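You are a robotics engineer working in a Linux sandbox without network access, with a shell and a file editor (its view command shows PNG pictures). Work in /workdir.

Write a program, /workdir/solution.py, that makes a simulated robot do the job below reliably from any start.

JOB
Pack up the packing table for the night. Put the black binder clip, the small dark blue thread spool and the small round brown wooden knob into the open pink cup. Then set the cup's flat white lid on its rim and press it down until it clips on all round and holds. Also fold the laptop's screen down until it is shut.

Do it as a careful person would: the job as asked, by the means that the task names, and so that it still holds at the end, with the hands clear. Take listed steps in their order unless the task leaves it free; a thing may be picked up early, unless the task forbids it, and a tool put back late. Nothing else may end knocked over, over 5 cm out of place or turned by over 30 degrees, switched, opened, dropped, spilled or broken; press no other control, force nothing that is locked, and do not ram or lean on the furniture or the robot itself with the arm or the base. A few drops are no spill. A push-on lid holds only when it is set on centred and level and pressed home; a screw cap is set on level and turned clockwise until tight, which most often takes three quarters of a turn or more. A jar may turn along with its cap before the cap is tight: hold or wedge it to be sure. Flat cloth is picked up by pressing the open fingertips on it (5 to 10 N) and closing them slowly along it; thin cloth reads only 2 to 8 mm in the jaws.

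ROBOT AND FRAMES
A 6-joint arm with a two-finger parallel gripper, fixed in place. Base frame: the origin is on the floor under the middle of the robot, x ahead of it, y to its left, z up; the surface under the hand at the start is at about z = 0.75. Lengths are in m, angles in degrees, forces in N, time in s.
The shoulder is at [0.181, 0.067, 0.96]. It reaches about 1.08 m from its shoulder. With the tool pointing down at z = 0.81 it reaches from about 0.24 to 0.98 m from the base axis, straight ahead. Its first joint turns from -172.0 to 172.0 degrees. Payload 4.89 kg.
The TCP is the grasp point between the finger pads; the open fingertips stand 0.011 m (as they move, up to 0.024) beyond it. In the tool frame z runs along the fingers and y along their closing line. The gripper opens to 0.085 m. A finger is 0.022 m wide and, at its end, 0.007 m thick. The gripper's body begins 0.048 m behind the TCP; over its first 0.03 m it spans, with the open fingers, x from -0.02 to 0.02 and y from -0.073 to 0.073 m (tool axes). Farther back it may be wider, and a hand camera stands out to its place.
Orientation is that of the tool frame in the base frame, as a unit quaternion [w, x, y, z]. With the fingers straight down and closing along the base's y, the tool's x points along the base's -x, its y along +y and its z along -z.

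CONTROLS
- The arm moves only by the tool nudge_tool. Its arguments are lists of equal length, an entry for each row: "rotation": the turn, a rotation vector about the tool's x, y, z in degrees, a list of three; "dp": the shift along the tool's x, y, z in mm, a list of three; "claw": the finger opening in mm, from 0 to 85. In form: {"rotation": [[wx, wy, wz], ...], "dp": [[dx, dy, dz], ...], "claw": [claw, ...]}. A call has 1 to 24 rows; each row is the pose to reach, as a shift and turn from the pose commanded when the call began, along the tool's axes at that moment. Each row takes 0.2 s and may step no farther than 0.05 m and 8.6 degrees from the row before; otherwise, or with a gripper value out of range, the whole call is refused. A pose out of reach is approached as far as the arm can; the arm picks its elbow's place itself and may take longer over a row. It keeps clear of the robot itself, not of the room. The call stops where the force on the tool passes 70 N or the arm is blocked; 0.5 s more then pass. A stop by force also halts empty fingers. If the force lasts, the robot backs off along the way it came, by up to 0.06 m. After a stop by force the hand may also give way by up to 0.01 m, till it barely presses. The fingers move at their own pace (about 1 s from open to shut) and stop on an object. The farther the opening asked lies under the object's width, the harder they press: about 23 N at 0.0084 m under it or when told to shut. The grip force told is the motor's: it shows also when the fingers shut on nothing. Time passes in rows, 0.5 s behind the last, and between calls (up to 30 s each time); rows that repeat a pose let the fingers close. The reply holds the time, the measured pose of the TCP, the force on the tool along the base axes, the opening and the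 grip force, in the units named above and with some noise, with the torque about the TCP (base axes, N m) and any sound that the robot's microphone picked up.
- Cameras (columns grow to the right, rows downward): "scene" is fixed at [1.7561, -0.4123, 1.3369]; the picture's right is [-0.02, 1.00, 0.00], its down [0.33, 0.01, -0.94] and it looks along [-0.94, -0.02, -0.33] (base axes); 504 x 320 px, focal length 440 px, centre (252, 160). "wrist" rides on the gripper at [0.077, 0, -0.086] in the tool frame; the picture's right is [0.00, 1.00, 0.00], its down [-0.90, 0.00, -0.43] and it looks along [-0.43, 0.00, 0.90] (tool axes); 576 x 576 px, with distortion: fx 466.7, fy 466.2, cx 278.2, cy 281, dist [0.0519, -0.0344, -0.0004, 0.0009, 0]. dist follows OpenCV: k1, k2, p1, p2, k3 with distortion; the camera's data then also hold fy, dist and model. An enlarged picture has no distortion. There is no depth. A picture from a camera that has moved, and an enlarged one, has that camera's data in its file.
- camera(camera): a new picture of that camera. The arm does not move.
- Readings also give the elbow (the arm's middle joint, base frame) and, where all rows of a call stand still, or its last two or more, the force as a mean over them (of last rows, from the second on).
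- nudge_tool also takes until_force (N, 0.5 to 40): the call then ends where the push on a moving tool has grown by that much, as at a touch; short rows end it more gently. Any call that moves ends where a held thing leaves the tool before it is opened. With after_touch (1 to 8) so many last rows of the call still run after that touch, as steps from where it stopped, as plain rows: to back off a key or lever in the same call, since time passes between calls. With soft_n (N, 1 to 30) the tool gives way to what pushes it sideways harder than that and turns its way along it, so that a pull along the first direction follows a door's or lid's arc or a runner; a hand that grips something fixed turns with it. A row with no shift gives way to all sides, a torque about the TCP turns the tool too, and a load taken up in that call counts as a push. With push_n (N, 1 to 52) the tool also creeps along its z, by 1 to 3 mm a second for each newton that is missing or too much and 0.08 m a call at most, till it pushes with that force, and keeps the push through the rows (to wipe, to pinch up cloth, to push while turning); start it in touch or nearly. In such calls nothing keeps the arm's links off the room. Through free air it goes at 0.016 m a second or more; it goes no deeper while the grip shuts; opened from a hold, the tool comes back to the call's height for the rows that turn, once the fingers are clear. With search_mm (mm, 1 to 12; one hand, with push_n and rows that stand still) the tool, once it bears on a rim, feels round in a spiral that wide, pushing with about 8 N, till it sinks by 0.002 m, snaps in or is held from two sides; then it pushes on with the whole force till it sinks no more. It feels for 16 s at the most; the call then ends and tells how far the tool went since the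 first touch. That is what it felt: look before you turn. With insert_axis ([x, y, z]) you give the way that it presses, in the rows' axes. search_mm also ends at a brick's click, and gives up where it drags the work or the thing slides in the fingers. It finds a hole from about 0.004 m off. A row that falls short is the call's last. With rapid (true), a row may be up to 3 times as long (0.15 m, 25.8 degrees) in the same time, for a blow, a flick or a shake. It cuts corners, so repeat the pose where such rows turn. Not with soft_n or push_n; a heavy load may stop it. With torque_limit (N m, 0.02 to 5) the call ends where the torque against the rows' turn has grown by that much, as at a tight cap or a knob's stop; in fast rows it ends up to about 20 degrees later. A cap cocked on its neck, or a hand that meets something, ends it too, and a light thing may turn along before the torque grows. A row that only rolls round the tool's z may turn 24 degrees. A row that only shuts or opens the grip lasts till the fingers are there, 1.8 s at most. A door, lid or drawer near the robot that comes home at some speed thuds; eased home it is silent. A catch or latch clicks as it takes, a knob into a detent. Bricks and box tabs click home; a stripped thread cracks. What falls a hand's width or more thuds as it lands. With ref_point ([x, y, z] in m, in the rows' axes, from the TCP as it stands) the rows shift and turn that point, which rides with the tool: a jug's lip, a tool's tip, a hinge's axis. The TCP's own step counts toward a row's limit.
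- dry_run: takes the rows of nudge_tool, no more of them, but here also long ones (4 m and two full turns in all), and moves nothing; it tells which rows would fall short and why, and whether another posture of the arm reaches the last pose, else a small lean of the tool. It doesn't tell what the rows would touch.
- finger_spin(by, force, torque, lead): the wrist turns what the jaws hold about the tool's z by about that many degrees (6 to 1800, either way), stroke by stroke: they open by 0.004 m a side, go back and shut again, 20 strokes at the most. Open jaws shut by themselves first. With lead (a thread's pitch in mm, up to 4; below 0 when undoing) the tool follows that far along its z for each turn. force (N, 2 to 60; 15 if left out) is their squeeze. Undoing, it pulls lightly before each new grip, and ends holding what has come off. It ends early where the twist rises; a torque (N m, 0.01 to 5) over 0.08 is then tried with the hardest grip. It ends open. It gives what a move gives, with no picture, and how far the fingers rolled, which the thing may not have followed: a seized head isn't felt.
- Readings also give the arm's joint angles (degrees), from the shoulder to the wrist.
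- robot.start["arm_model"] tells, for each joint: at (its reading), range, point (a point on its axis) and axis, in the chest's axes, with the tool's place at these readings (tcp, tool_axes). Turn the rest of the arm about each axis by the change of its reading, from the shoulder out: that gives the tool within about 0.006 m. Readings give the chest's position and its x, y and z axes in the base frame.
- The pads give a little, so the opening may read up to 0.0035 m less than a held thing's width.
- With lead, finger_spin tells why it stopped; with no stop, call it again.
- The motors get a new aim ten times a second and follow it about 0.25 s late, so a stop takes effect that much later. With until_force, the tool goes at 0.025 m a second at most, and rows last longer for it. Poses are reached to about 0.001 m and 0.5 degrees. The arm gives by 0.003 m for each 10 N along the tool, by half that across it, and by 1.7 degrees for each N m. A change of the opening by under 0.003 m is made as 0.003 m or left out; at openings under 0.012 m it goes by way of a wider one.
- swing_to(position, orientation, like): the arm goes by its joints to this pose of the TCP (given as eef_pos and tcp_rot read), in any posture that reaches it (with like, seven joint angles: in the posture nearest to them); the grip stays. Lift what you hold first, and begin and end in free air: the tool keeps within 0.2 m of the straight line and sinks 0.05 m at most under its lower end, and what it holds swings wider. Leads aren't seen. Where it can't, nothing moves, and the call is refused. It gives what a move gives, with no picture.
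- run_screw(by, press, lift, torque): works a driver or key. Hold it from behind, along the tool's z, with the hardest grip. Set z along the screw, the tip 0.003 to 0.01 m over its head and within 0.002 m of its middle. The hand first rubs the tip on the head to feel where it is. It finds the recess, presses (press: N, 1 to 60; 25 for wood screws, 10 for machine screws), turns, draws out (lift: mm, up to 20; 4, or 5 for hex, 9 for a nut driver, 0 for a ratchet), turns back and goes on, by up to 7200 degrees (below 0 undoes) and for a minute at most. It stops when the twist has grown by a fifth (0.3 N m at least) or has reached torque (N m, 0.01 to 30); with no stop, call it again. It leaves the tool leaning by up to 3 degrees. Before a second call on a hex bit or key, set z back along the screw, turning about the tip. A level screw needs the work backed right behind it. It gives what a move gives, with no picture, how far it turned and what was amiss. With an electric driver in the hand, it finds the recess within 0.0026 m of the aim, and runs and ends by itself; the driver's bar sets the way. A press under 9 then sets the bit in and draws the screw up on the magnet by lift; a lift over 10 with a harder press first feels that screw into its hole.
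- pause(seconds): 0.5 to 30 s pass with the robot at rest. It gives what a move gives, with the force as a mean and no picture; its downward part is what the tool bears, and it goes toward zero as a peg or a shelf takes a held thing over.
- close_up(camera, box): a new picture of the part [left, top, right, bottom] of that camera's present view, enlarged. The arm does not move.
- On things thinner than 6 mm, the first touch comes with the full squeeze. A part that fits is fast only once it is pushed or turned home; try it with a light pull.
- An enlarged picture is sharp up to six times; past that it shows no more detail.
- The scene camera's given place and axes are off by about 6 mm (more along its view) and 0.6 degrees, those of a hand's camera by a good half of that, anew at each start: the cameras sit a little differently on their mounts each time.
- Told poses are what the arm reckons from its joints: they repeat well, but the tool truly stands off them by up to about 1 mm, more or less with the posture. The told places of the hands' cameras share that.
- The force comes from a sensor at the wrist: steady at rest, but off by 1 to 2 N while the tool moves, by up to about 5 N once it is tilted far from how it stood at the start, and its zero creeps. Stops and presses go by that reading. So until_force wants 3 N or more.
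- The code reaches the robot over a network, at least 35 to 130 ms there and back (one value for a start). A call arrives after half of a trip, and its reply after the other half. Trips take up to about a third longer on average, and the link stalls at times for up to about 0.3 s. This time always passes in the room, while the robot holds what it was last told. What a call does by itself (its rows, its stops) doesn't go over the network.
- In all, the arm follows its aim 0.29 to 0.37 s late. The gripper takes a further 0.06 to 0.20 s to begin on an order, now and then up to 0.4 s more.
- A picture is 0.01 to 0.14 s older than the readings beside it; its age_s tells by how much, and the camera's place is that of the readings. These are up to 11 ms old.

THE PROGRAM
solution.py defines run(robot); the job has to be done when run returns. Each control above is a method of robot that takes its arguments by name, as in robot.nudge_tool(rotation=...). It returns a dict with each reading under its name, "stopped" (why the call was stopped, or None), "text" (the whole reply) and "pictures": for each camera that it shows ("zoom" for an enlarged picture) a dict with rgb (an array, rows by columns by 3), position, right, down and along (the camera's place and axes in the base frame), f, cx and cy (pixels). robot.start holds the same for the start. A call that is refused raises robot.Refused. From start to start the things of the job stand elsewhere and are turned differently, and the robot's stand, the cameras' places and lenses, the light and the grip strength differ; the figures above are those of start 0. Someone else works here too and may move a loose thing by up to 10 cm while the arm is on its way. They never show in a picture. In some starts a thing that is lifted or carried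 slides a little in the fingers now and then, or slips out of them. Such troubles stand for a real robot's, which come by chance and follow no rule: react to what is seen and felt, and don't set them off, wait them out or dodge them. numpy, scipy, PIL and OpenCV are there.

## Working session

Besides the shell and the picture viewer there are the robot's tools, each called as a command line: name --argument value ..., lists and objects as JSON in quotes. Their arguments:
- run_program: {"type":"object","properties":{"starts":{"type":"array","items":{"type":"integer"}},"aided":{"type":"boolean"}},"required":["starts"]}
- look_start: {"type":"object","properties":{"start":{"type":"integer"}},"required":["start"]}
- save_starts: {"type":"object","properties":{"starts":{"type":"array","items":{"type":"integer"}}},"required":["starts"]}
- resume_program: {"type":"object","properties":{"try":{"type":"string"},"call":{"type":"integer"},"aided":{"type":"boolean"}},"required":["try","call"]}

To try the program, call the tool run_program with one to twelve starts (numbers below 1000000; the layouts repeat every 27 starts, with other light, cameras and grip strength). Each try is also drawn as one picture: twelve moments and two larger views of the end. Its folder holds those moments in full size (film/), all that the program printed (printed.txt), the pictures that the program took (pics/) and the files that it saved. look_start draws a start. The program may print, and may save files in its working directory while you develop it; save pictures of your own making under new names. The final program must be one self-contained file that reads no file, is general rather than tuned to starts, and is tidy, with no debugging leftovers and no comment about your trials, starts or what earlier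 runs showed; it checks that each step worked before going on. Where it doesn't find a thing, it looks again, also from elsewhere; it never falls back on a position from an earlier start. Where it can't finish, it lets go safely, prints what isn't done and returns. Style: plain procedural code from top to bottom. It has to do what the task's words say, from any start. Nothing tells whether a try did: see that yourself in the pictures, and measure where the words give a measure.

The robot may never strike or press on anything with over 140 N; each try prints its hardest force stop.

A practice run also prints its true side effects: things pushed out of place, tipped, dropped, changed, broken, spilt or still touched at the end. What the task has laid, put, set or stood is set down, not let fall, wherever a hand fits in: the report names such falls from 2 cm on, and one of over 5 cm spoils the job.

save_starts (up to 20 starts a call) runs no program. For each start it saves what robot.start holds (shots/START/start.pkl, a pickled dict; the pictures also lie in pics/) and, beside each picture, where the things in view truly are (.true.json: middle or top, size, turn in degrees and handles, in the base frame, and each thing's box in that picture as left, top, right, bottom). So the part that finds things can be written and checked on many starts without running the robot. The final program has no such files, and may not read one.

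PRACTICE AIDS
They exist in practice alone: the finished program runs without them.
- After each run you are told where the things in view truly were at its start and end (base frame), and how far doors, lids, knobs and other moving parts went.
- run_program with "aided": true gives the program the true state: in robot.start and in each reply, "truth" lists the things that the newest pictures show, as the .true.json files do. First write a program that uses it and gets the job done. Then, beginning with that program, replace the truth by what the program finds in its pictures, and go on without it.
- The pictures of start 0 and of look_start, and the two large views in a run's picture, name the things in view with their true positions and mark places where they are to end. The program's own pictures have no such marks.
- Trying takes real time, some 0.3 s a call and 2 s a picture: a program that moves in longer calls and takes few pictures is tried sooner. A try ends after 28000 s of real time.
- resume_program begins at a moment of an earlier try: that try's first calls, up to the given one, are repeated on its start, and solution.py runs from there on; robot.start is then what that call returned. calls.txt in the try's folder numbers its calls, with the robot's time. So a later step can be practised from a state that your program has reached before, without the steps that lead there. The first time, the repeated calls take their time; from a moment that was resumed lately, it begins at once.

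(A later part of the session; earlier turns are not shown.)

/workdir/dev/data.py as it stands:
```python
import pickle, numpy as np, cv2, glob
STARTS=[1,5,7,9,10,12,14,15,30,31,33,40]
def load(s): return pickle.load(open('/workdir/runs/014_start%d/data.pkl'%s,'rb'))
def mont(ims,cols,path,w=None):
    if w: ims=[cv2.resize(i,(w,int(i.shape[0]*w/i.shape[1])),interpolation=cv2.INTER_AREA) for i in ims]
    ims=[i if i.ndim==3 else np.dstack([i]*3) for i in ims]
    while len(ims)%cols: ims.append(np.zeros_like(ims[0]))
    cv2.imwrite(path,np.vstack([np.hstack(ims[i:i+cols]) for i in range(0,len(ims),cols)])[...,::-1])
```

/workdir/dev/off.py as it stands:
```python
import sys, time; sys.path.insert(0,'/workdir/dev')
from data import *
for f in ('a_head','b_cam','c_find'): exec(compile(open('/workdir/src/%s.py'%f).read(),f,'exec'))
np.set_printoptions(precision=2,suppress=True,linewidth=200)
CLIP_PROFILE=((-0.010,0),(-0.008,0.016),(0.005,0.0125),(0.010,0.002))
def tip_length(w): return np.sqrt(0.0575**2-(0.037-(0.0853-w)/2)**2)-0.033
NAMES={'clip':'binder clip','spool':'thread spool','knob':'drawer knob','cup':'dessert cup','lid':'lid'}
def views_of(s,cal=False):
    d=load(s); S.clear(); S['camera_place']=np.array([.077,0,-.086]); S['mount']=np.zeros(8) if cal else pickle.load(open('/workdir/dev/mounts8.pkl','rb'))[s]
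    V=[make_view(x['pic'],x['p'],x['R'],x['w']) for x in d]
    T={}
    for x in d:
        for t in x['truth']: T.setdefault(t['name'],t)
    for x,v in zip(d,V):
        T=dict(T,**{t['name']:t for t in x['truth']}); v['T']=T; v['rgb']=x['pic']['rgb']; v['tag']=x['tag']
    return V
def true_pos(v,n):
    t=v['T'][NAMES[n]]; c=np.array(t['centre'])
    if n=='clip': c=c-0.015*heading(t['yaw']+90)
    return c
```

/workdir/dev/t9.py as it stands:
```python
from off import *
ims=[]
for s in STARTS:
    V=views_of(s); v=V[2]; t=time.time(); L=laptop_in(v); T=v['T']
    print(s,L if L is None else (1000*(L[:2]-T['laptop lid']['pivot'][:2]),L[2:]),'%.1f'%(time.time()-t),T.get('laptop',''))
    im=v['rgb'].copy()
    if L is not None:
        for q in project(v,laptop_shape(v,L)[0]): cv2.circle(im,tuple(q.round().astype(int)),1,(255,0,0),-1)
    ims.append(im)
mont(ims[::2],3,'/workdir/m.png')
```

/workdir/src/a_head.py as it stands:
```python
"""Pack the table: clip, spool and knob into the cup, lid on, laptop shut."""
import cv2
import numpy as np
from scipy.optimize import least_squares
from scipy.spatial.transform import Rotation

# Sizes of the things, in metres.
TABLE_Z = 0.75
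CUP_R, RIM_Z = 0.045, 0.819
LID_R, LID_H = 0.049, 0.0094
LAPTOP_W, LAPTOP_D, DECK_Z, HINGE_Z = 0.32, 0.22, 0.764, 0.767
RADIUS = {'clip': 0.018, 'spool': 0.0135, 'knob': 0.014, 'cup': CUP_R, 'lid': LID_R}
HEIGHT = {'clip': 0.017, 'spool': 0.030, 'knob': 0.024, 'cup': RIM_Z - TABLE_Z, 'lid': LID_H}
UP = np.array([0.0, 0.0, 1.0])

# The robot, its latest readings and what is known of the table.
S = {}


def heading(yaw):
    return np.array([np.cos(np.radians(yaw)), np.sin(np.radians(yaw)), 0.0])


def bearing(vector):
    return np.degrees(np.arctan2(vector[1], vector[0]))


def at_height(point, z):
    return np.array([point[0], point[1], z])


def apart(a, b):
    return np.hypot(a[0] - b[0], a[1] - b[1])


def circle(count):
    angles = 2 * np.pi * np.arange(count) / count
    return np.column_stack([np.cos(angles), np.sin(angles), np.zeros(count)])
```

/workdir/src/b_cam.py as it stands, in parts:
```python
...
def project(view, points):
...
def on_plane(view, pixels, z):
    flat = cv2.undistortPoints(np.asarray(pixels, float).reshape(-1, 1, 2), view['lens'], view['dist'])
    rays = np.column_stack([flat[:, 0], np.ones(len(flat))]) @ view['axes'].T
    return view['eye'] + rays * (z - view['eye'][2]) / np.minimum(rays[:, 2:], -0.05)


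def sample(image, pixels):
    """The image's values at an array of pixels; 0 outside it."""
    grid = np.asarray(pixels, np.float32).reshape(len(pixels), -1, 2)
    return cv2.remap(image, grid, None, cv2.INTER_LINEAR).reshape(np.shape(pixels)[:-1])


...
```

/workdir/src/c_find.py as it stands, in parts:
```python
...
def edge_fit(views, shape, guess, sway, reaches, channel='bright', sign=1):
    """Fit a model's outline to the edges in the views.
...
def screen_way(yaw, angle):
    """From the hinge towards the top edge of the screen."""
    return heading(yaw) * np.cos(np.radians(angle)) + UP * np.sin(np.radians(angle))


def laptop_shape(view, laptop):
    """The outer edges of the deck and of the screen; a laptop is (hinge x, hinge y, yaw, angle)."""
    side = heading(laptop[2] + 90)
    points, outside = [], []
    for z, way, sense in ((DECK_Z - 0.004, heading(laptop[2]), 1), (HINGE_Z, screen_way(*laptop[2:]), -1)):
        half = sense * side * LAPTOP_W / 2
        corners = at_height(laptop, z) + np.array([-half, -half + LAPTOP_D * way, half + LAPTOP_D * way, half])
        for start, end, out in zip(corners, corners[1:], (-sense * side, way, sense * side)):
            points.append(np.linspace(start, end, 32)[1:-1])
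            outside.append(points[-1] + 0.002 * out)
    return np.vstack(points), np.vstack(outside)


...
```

View /workdir/m.png

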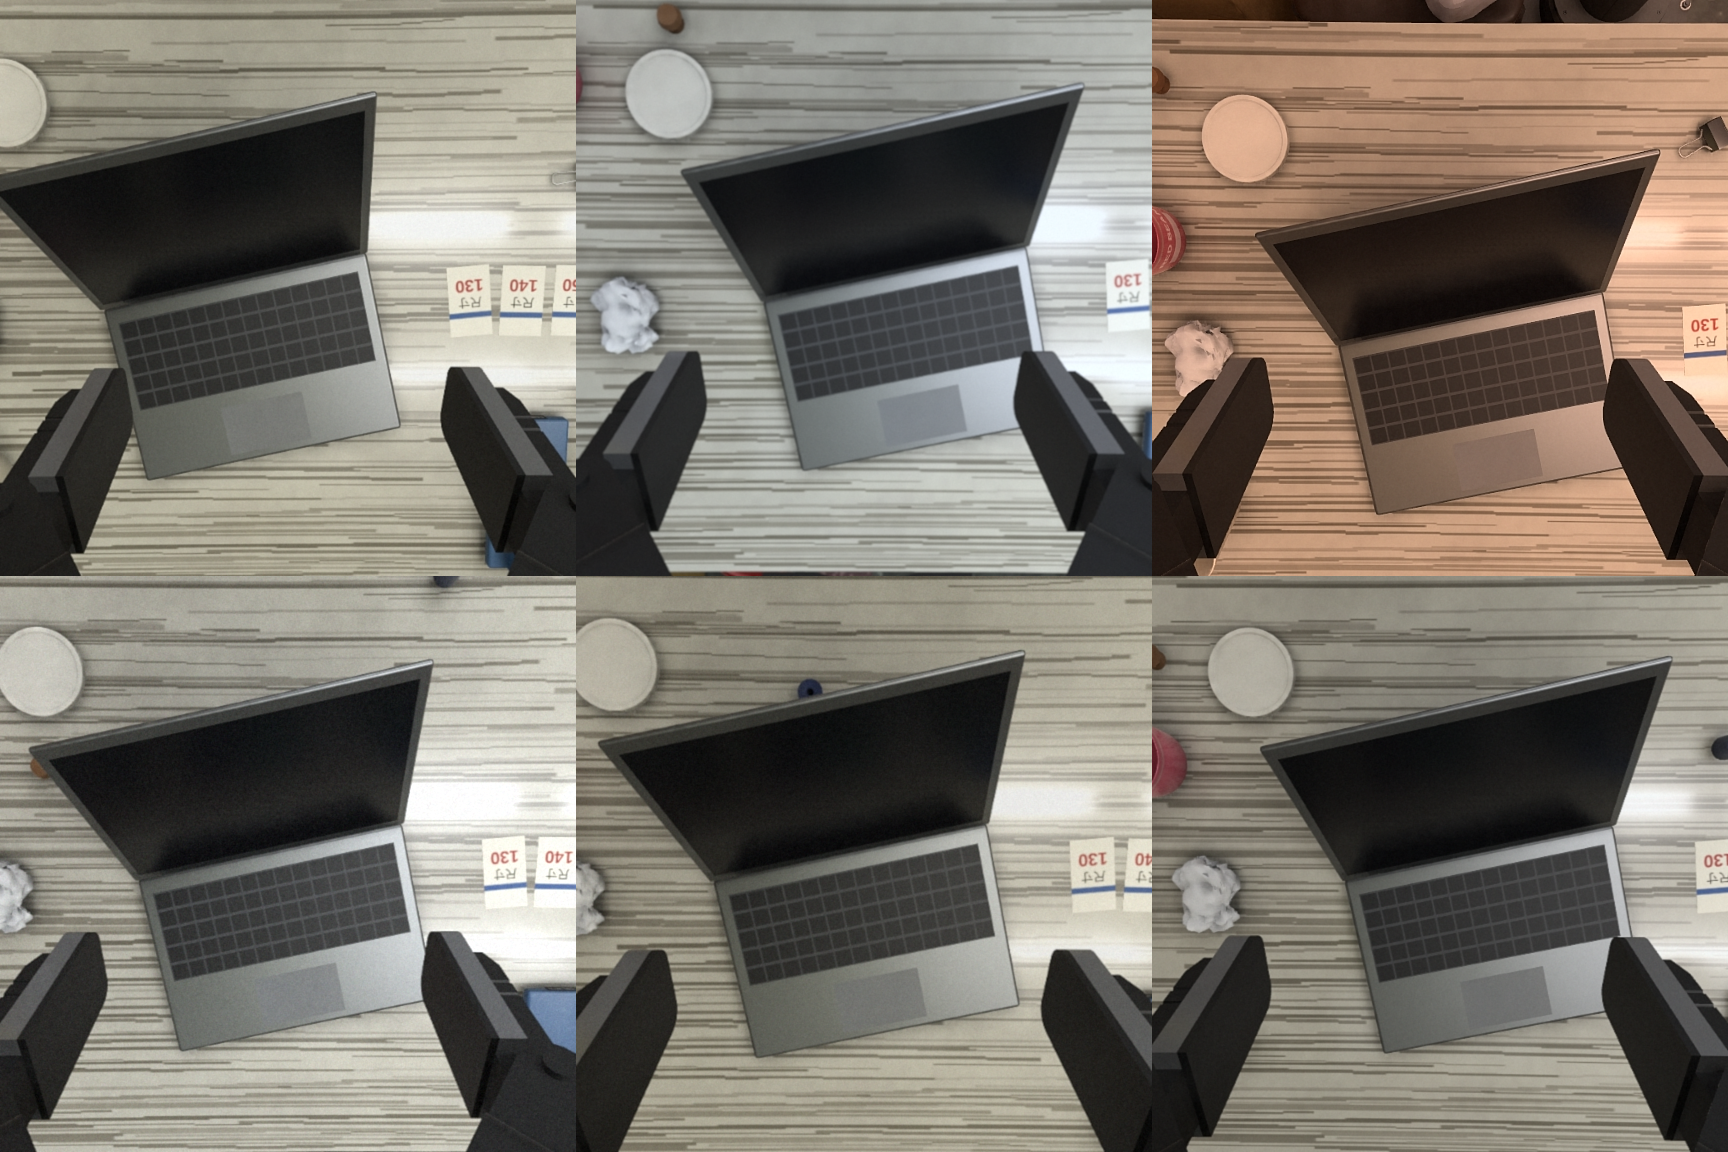

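```bash
cd /workdir; python - <<'E'
s=open('src/c_find.py').read()
s=s[:s.index('def laptop_shape')]+'''def laptop_corners(laptop):
    """The corners of the deck and of the screen; a laptop is (hinge x, hinge y, yaw, angle)."""
    half = heading(laptop[2] + 90) * LAPTOP_W / 2
    return [at_height(laptop, z) + np.array([-side, -side + LAPTOP_D * way, side + LAPTOP_D * way, side])
            for z, way, side in ((DECK_Z - 0.004, heading(laptop[2]), half),
                                 (HINGE_Z, screen_way(*laptop[2:]), -half))]


def laptop_shape(view, laptop):
    points, outside = [], []
    for corners in laptop_corners(laptop):
        for start, end in zip(corners, corners[1:]):
            points.append(np.linspace(start, end, 32)[1:-1])
            outside.append(points[-1] + 0.02 * ((start + end) / 2 - corners.mean(axis=0)))
    return np.vstack(points), np.vstack(outside)


def laptop_in(view, yaws=(-180, 180)):
    """The laptop that this view shows from above its keys, or None."""
    casing = ((view['yellow'] < -0.025) & (view['bright'] < -0.1)) | (view['bright'] < -1.1)
    worth = (np.where(casing, 1, -1) * view['open'])[::4, ::4]
    middle = on_plane(view, view['lens'][:2, 2], DECK_Z)[0]

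    def uncovered(laptop):
        mask = np.zeros(worth.shape, np.uint8)
        for pixels in project(view, laptop_corners(laptop)):
            cv2.fillConvexPoly(mask, np.round(pixels * 4).astype(np.int32), 1, shift=4)
        return -worth[mask > 0].sum()

    bounds = [(middle[0] - 0.25, middle[0] + 0.25), (middle[1] - 0.25, middle[1] + 0.25), yaws, (0, 140)]
    best = (None, 0.45)
    for seed in range(3):
        rough = differential_evolution(uncovered, bounds, 'rand1bin', popsize=12, tol=0.003, seed=seed, polish=False).x
        for angle in [rough[3]] + list(range(0, 100, 8)) * int(rough[3] < 100):
            fit = edge_fit([view], laptop_shape, np.array([*rough[:3], angle]), np.array([0.02, 0.02, 5, 20]),
                           (12, 5, 2), sign=-1)
            best = max(best, fit, key=lambda item: item[1])
        if best[1] > 0.6:
            break
    print(seed,rough,best[1],end=' ')
    return best[0]


'''
open('src/c_find.py','w').write(s)
E
sed -i 's/from scipy.optimize import least_squares/from scipy.optimize import differential_evolution, least_squares/' src/a_head.py; sed -i "s/,T.get('laptop',''))/)/" dev/t9.py; python dev/t9.py
```

```text
Traceback (most recent call last):
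TypeError: laptop_in.<locals>.uncovered() takes 1 positional argument but 9 were given

The above exception was the direct cause of the following exception:

Traceback (most recent call last):
  File "/workdir/dev/t9.py", line 4, in <module>
    V=views_of(s); v=V[2]; t=time.time(); L=laptop_in(v); T=v['T']
                                            ~~~~~~~~~^^^
  File "c_find", line 229, in laptop_in
RuntimeError: The map-like callable must be of the form f(func, iterable), returning a sequence of numbers the same length as 'iterable'
```

```bash
cd /workdir; sed -i "s/bounds, 'rand1bin', popsize=12, tol=0.003, seed=seed, polish=False/bounds, strategy='rand1bin', popsize=12, tol=0.003,\n                                       maxiter=120, seed=seed, polish=False/" src/c_find.py;  python dev/t9.py
```

```text
1 [  0.63  -0.48  11.81 125.91] 0.6474820143884892 1 (array([-1.16,  0.3 ]), array([ 12.01, 122.59])) 1.7
2 [  0.65  -0.36  14.55 120.39] 0.5384615384615384 5 (array([ 2.09, 75.89]), array([-77.94,  -1.87])) 3.8
2 [  0.62  -0.36  12.65 125.46] 0.45 7 None 2.4
2 [ 0.53 -0.39 10.89 97.1 ] 0.6927710843373494 9 (array([-91.48, -18.87]), array([11.93, -1.97])) 2.9
2 [  0.66  -0.36  15.66 122.61] 0.45 10 None 3.1
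2 [  0.55  -0.49   8.78 115.42] 0.45 12 None 2.5
2 [  0.58  -0.43  13.56 107.8 ] 0.6 14 (array([-10.68,  -3.14]), array([ 12. , 121.8])) 2.7
1 [ 0.48 -0.39 12.86 93.49] 0.7055555555555556 15 (array([-89.76, -19.83]), array([11.98, -1.9 ])) 2.1
0 [ 0.54 -0.44 12.12 96.86] 0.7333333333333333 30 (array([-88.61, -18.  ]), array([11.87, -1.87])) 1.3
0 [  0.62  -0.47  12.4  123.1 ] 0.6666666666666666 31 (array([-1.17, -1.12]), array([ 12.04, 125.27])) 0.8
2 [  0.62  -0.38  13.36 121.2 ] 0.6274509803921569 33 (array([-3.7 , -0.06]), array([ 12.03, 125.3 ])) 2.6
2 [   0.74   -0.41 -167.52   93.63] 0.5742574257425742 40 (array([71.04, 14.49]), array([-168.06,   80.38])) 4.1
```

```bash
cd /workdir; cat > dev/t10.py <<'E'
from off import *
ims=[]
for s in (9,10,40):
    V=views_of(s); v=V[2]; T=v['T']
    L=np.r_[T['laptop lid']['pivot'][:2],12,128]
    im=v['rgb'].copy()
    for q in project(v,laptop_shape(v,L)[0]): cv2.circle(im,tuple(q.round().astype(int)),1,(255,0,0),-1)
    ims+=[im,np.clip(128+900*v['yellow'],0,255).astype(np.uint8)]
    f=heading(12); sd=heading(102); o=at_height(L,DECK_Z)
    for a in (0.01,0.07,0.14,0.2):
        px=project(v,[o+a*f+b*sd for b in (-.15,-.1,0,.1,.15,.18)])
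        print(s,a,sample(v['bright'],px),sample(v['yellow'],px))
mont(ims[::2]+ims[1::2],3,'/workdir/m.png')
E
python dev/t10.py
```

```text
9 0.01 [-0.48 -0.36 -0.06  0.17  0.21  0.21] [-0.01 -0.02 -0.06 -0.07 -0.07 -0.06]
9 0.07 [-0.44 -1.03 -0.79 -0.83  0.19  0.15] [-0.01 -0.05 -0.06 -0.07 -0.07 -0.01]
9 0.14 [-0.41 -0.3  -0.07  0.12 -1.46 -0.18] [-0.01 -0.02 -0.05 -0.07  0.   -0.06]
9 0.2 [-0.42 -0.33 -0.25  0.04 -1.45 -1.39] [-0.02 -0.03 -0.06 -0.06 -0.   -0.06]
10 0.01 [-0.56 -0.42 -0.13  0.12  0.19  0.17] [-0.01 -0.02 -0.05 -0.07 -0.07 -0.03]
10 0.07 [-0.51 -1.18 -0.88 -0.89  0.17  0.21] [ 0.   -0.03 -0.07 -0.04 -0.07 -0.02]
10 0.14 [-0.5  -0.4  -0.17  0.06 -1.52 -1.54] [-0.01 -0.02 -0.04 -0.07  0.02  0.02]
10 0.2 [-0.54 -0.46 -0.32 -0.05 -1.49 -1.53] [-0.02 -0.01 -0.07 -0.06  0.02  0.  ]
40 0.01 [-0.63 -0.51 -0.23  0.04  0.15  0.14] [-0.01 -0.01 -0.05 -0.07 -0.07 -0.02]
40 0.07 [-0.57 -1.22 -0.89 -0.9   0.14  0.19] [-0.01 -0.05 -0.07 -0.07 -0.07 -0.03]
40 0.14 [-0.55 -0.45 -0.24  0.01  0.09  0.24] [-0.02 -0.02 -0.04 -0.06 -0.07 -0.04]
40 0.2 [-0.59 -0.5  -0.32 -0.09  0.   -0.03] [-0.02 -0.03 -0.06 -0.06 -0.07 -0.  ]
```

View /workdir/m.png

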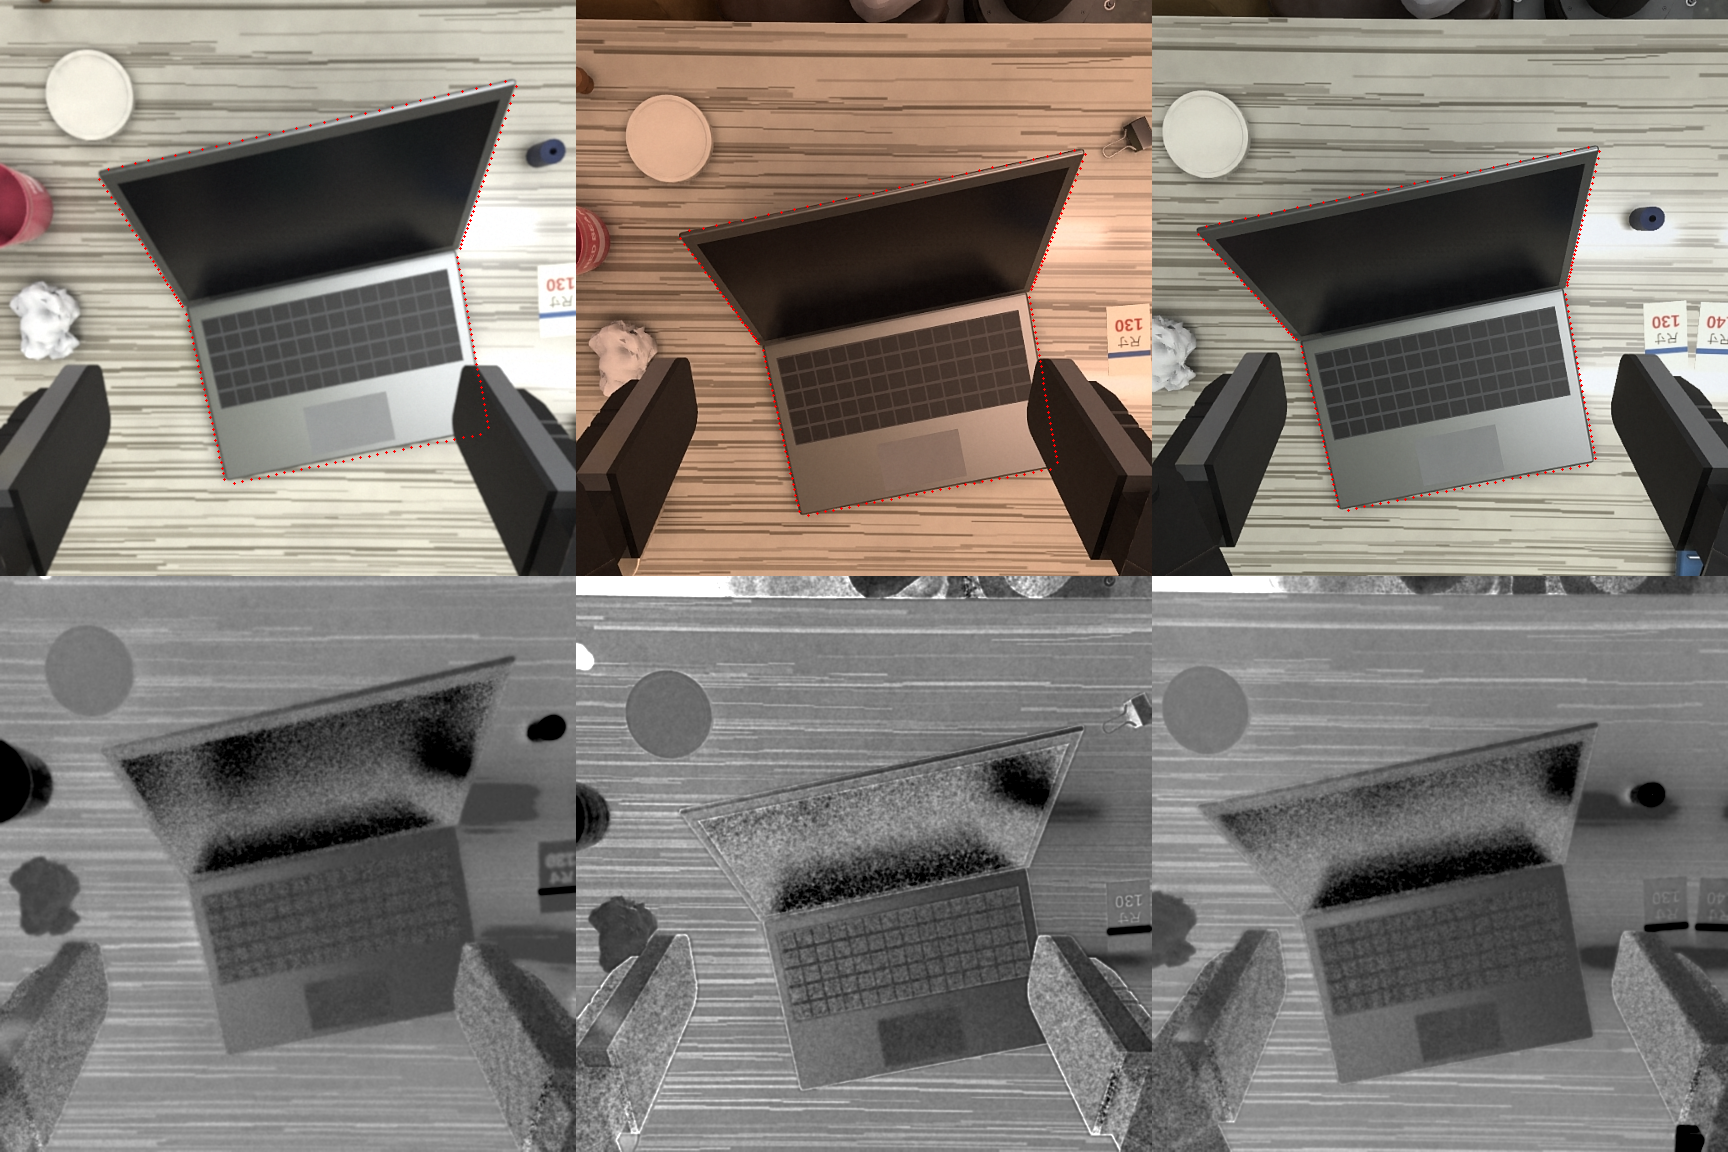

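```bash
cd /workdir; cat > dev/t10.py <<'E'
from off import *
def corners(L,q):
    side=heading(L[2]+90)
    return [at_height(L,z)+np.array([a*way+b*side for a,b in ((n,-h),(f,-h),(f,h),(n,h))]) for z,way,(n,f,h) in ((DECK_Z,heading(L[2]),q[:3]),(HINGE_Z,screen_way(*L[2:]),q[3:]))]
def shp(L,q):
    P=[];O=[]
    for c in corners(L,q):
        for a,b in zip(c,np.roll(c,-1,0)):
            P.append(np.linspace(a,b,26)[1:-1]); O.append(P[-1]+0.02*((a+b)/2-c.mean(0)))
    return np.vstack(P),np.vstack(O)
R=[]
for s in STARTS:
    V=views_of(s); v=V[2]; L=np.r_[v['T']['laptop lid']['pivot'][:2],12,128]
    q,sh=edge_fit([v],lambda v,q:shp(L,q),np.array([.016,.125,.14,.016,.209,.152]),np.full(6,.02),(5,3,2),sign=-1)
    print(s,1000*q,sh); R.append(q)
print(1000*np.median(R,0))
E
python dev/t10.py
```

```text
1 [ 19.56 127.86 144.58  12.36 206.39 150.6 ] 0.8452380952380952
5 [ 18.24 126.88 145.14   3.55 214.16 151.8 ] 0.8083832335329342
7 [ 18.5  126.27 145.3   14.47 213.85 150.95] 0.776536312849162
9 [ 17.33 125.1  143.91   6.2  204.03 149.67] 0.9836065573770492
10 [ 18.91 127.74 145.06  11.78 213.74 151.29] 0.8869047619047619
12 [ 19.24 127.54 144.02  12.73 206.65 150.09] 0.8555555555555555
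14 [ 19.56 127.78 143.1   11.9  213.03 151.99] 0.7365591397849462
15 [ 19.13 127.01 142.94  13.56 207.77 150.82] 0.6302083333333334
30 [ 19.76 128.18 144.42  11.81 209.12 151.  ] 0.859375
31 [ 19.61 128.08 143.96  11.6  213.2  150.44] 0.9938650306748467
33 [ 17.49 125.78 144.01  15.57 204.3  149.88] 0.989010989010989
40 [ 18.56 127.19 143.81  12.88 214.23 150.08] 0.8727272727272727
[ 19.02 127.36 144.01  12.13 211.07 150.71]
```

```bash
cd /workdir; python - <<'E'
s=open('src/c_find.py').read()
s=s[:s.index('def laptop_corners')]+'''def laptop_panels(laptop):
    """The corners of the keyboard and of the display; a laptop is (hinge x, hinge y, yaw, angle)."""
    side, face = heading(laptop[2] + 90), screen_way(laptop[2], laptop[3] - 90)
    return [root + np.array([a * way + b * side for a, b in ((near, -half), (far, -half), (far, half), (near, half))])
            for root, way, near, far, half in (
                (at_height(laptop, DECK_Z), heading(laptop[2]), 0.019, 0.1275, 0.144),
                (at_height(laptop, HINGE_Z) + 0.003 * face, screen_way(*laptop[2:]), 0.016, 0.2085, 0.1495))]


def laptop_shape(view, laptop):
    points, outside = [], []
    for corners in laptop_panels(laptop):
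        for start, end in zip(corners, np.roll(corners, -1, axis=0)):
            points.append(np.linspace(start, end, 26)[1:-1])
            outside.append(points[-1] + 0.02 * ((start + end) / 2 - corners.mean(axis=0)))
    return np.vstack(points), np.vstack(outside)


def laptop_in(view):
    """The open laptop that this view shows from above its keys, or None."""
    bright = cv2.GaussianBlur(view['bright'], (0, 0), 2.5)
    grey = (np.abs(view['red']) < 0.15) & (np.abs(view['yellow']) < 0.25)
    worths = [(np.where(grey & shade, 1, -1) * view['open'])[::4, ::4]
              for shade in ((bright < -0.58) & (bright > -1.6), bright < -1.4)]
    middle = on_plane(view, view['lens'][:2, 2], DECK_Z)[0]

    def mismatch(laptop):
        total = 0
        for worth, pixels in zip(worths, project(view, laptop_panels(laptop))):
            mask = cv2.fillConvexPoly(np.zeros(worth.shape, np.uint8), np.int32(pixels * 4), 1, shift=4)
            total -= worth[mask > 0].sum()
        return total

    bounds = [(middle[0] - 0.25, middle[0] + 0.25), (middle[1] - 0.25, middle[1] + 0.25), (-90, 90), (85, 140)]
    for seed in range(3):
        rough = differential_evolution(mismatch, bounds, strategy='rand1bin', popsize=12, tol=0.002,
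                                       maxiter=150, seed=seed, polish=False).x
        laptop, share = edge_fit([view], laptop_shape, rough, np.array([0.02, 0.02, 5, 10]), (6, 3, 2), sign=-1)
        print(seed,rough,share,end=' ')
        if share > 0.5:
            return laptop
    return None


'''
open('src/c_find.py','w').write(s)
E
python dev/t9.py
```

```text
0 [  0.63  -0.48  11.86 126.91] 0.8154761904761905 1 (array([0.3 , 0.13]), array([ 12.27, 127.12])) 0.6
0 [  0.67  -0.38  12.65 126.33] 0.6946107784431138 5 (array([-0.45, -1.7 ]), array([ 12.23, 127.23])) 0.7
0 [  0.62  -0.38  11.75 126.46] 0.7988826815642458 7 (array([-0.92, -1.52]), array([ 11.96, 126.66])) 0.7
0 [  0.62  -0.38  12.23 125.75] 0.7923497267759563 9 (array([-2.39, -0.3 ]), array([ 11.92, 126.58])) 0.7
0 [  0.67  -0.38  12.01 126.7 ] 0.8165680473372781 10 (array([ 0.19, -1.34]), array([ 12.16, 127.39])) 0.8
0 [  0.57  -0.48  11.24 126.73] 0.8491620111731844 12 (array([ 0.15, -0.64]), array([ 12.14, 126.54])) 0.6
0 [  0.63  -0.43  11.66 126.86] 0.8064516129032258 14 (array([ 0.39, -1.25]), array([ 12.07, 126.82])) 0.7
0 [  0.58  -0.38  11.95 126.04] 0.796875 15 (array([-0.35, -1.03]), array([ 11.93, 126.4 ])) 0.7
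0 [  0.63  -0.43  11.89 126.96] 0.7864583333333334 30 (array([0.54, 0.16]), array([ 12.  , 127.13])) 0.6
0 [  0.63  -0.47  11.73 126.83] 0.852760736196319 31 (array([ 0.51, -0.36]), array([ 12.1 , 126.92])) 0.6
0 [  0.62  -0.37  11.83 126.2 ] 0.825136612021858 33 (array([-1.9 ,  0.47]), array([ 11.87, 126.91])) 0.7
0 [  0.67  -0.43  11.78 126.57] 0.8404907975460123 40 (array([-0.43, -0.81]), array([ 12.16, 127.29])) 0.7
```

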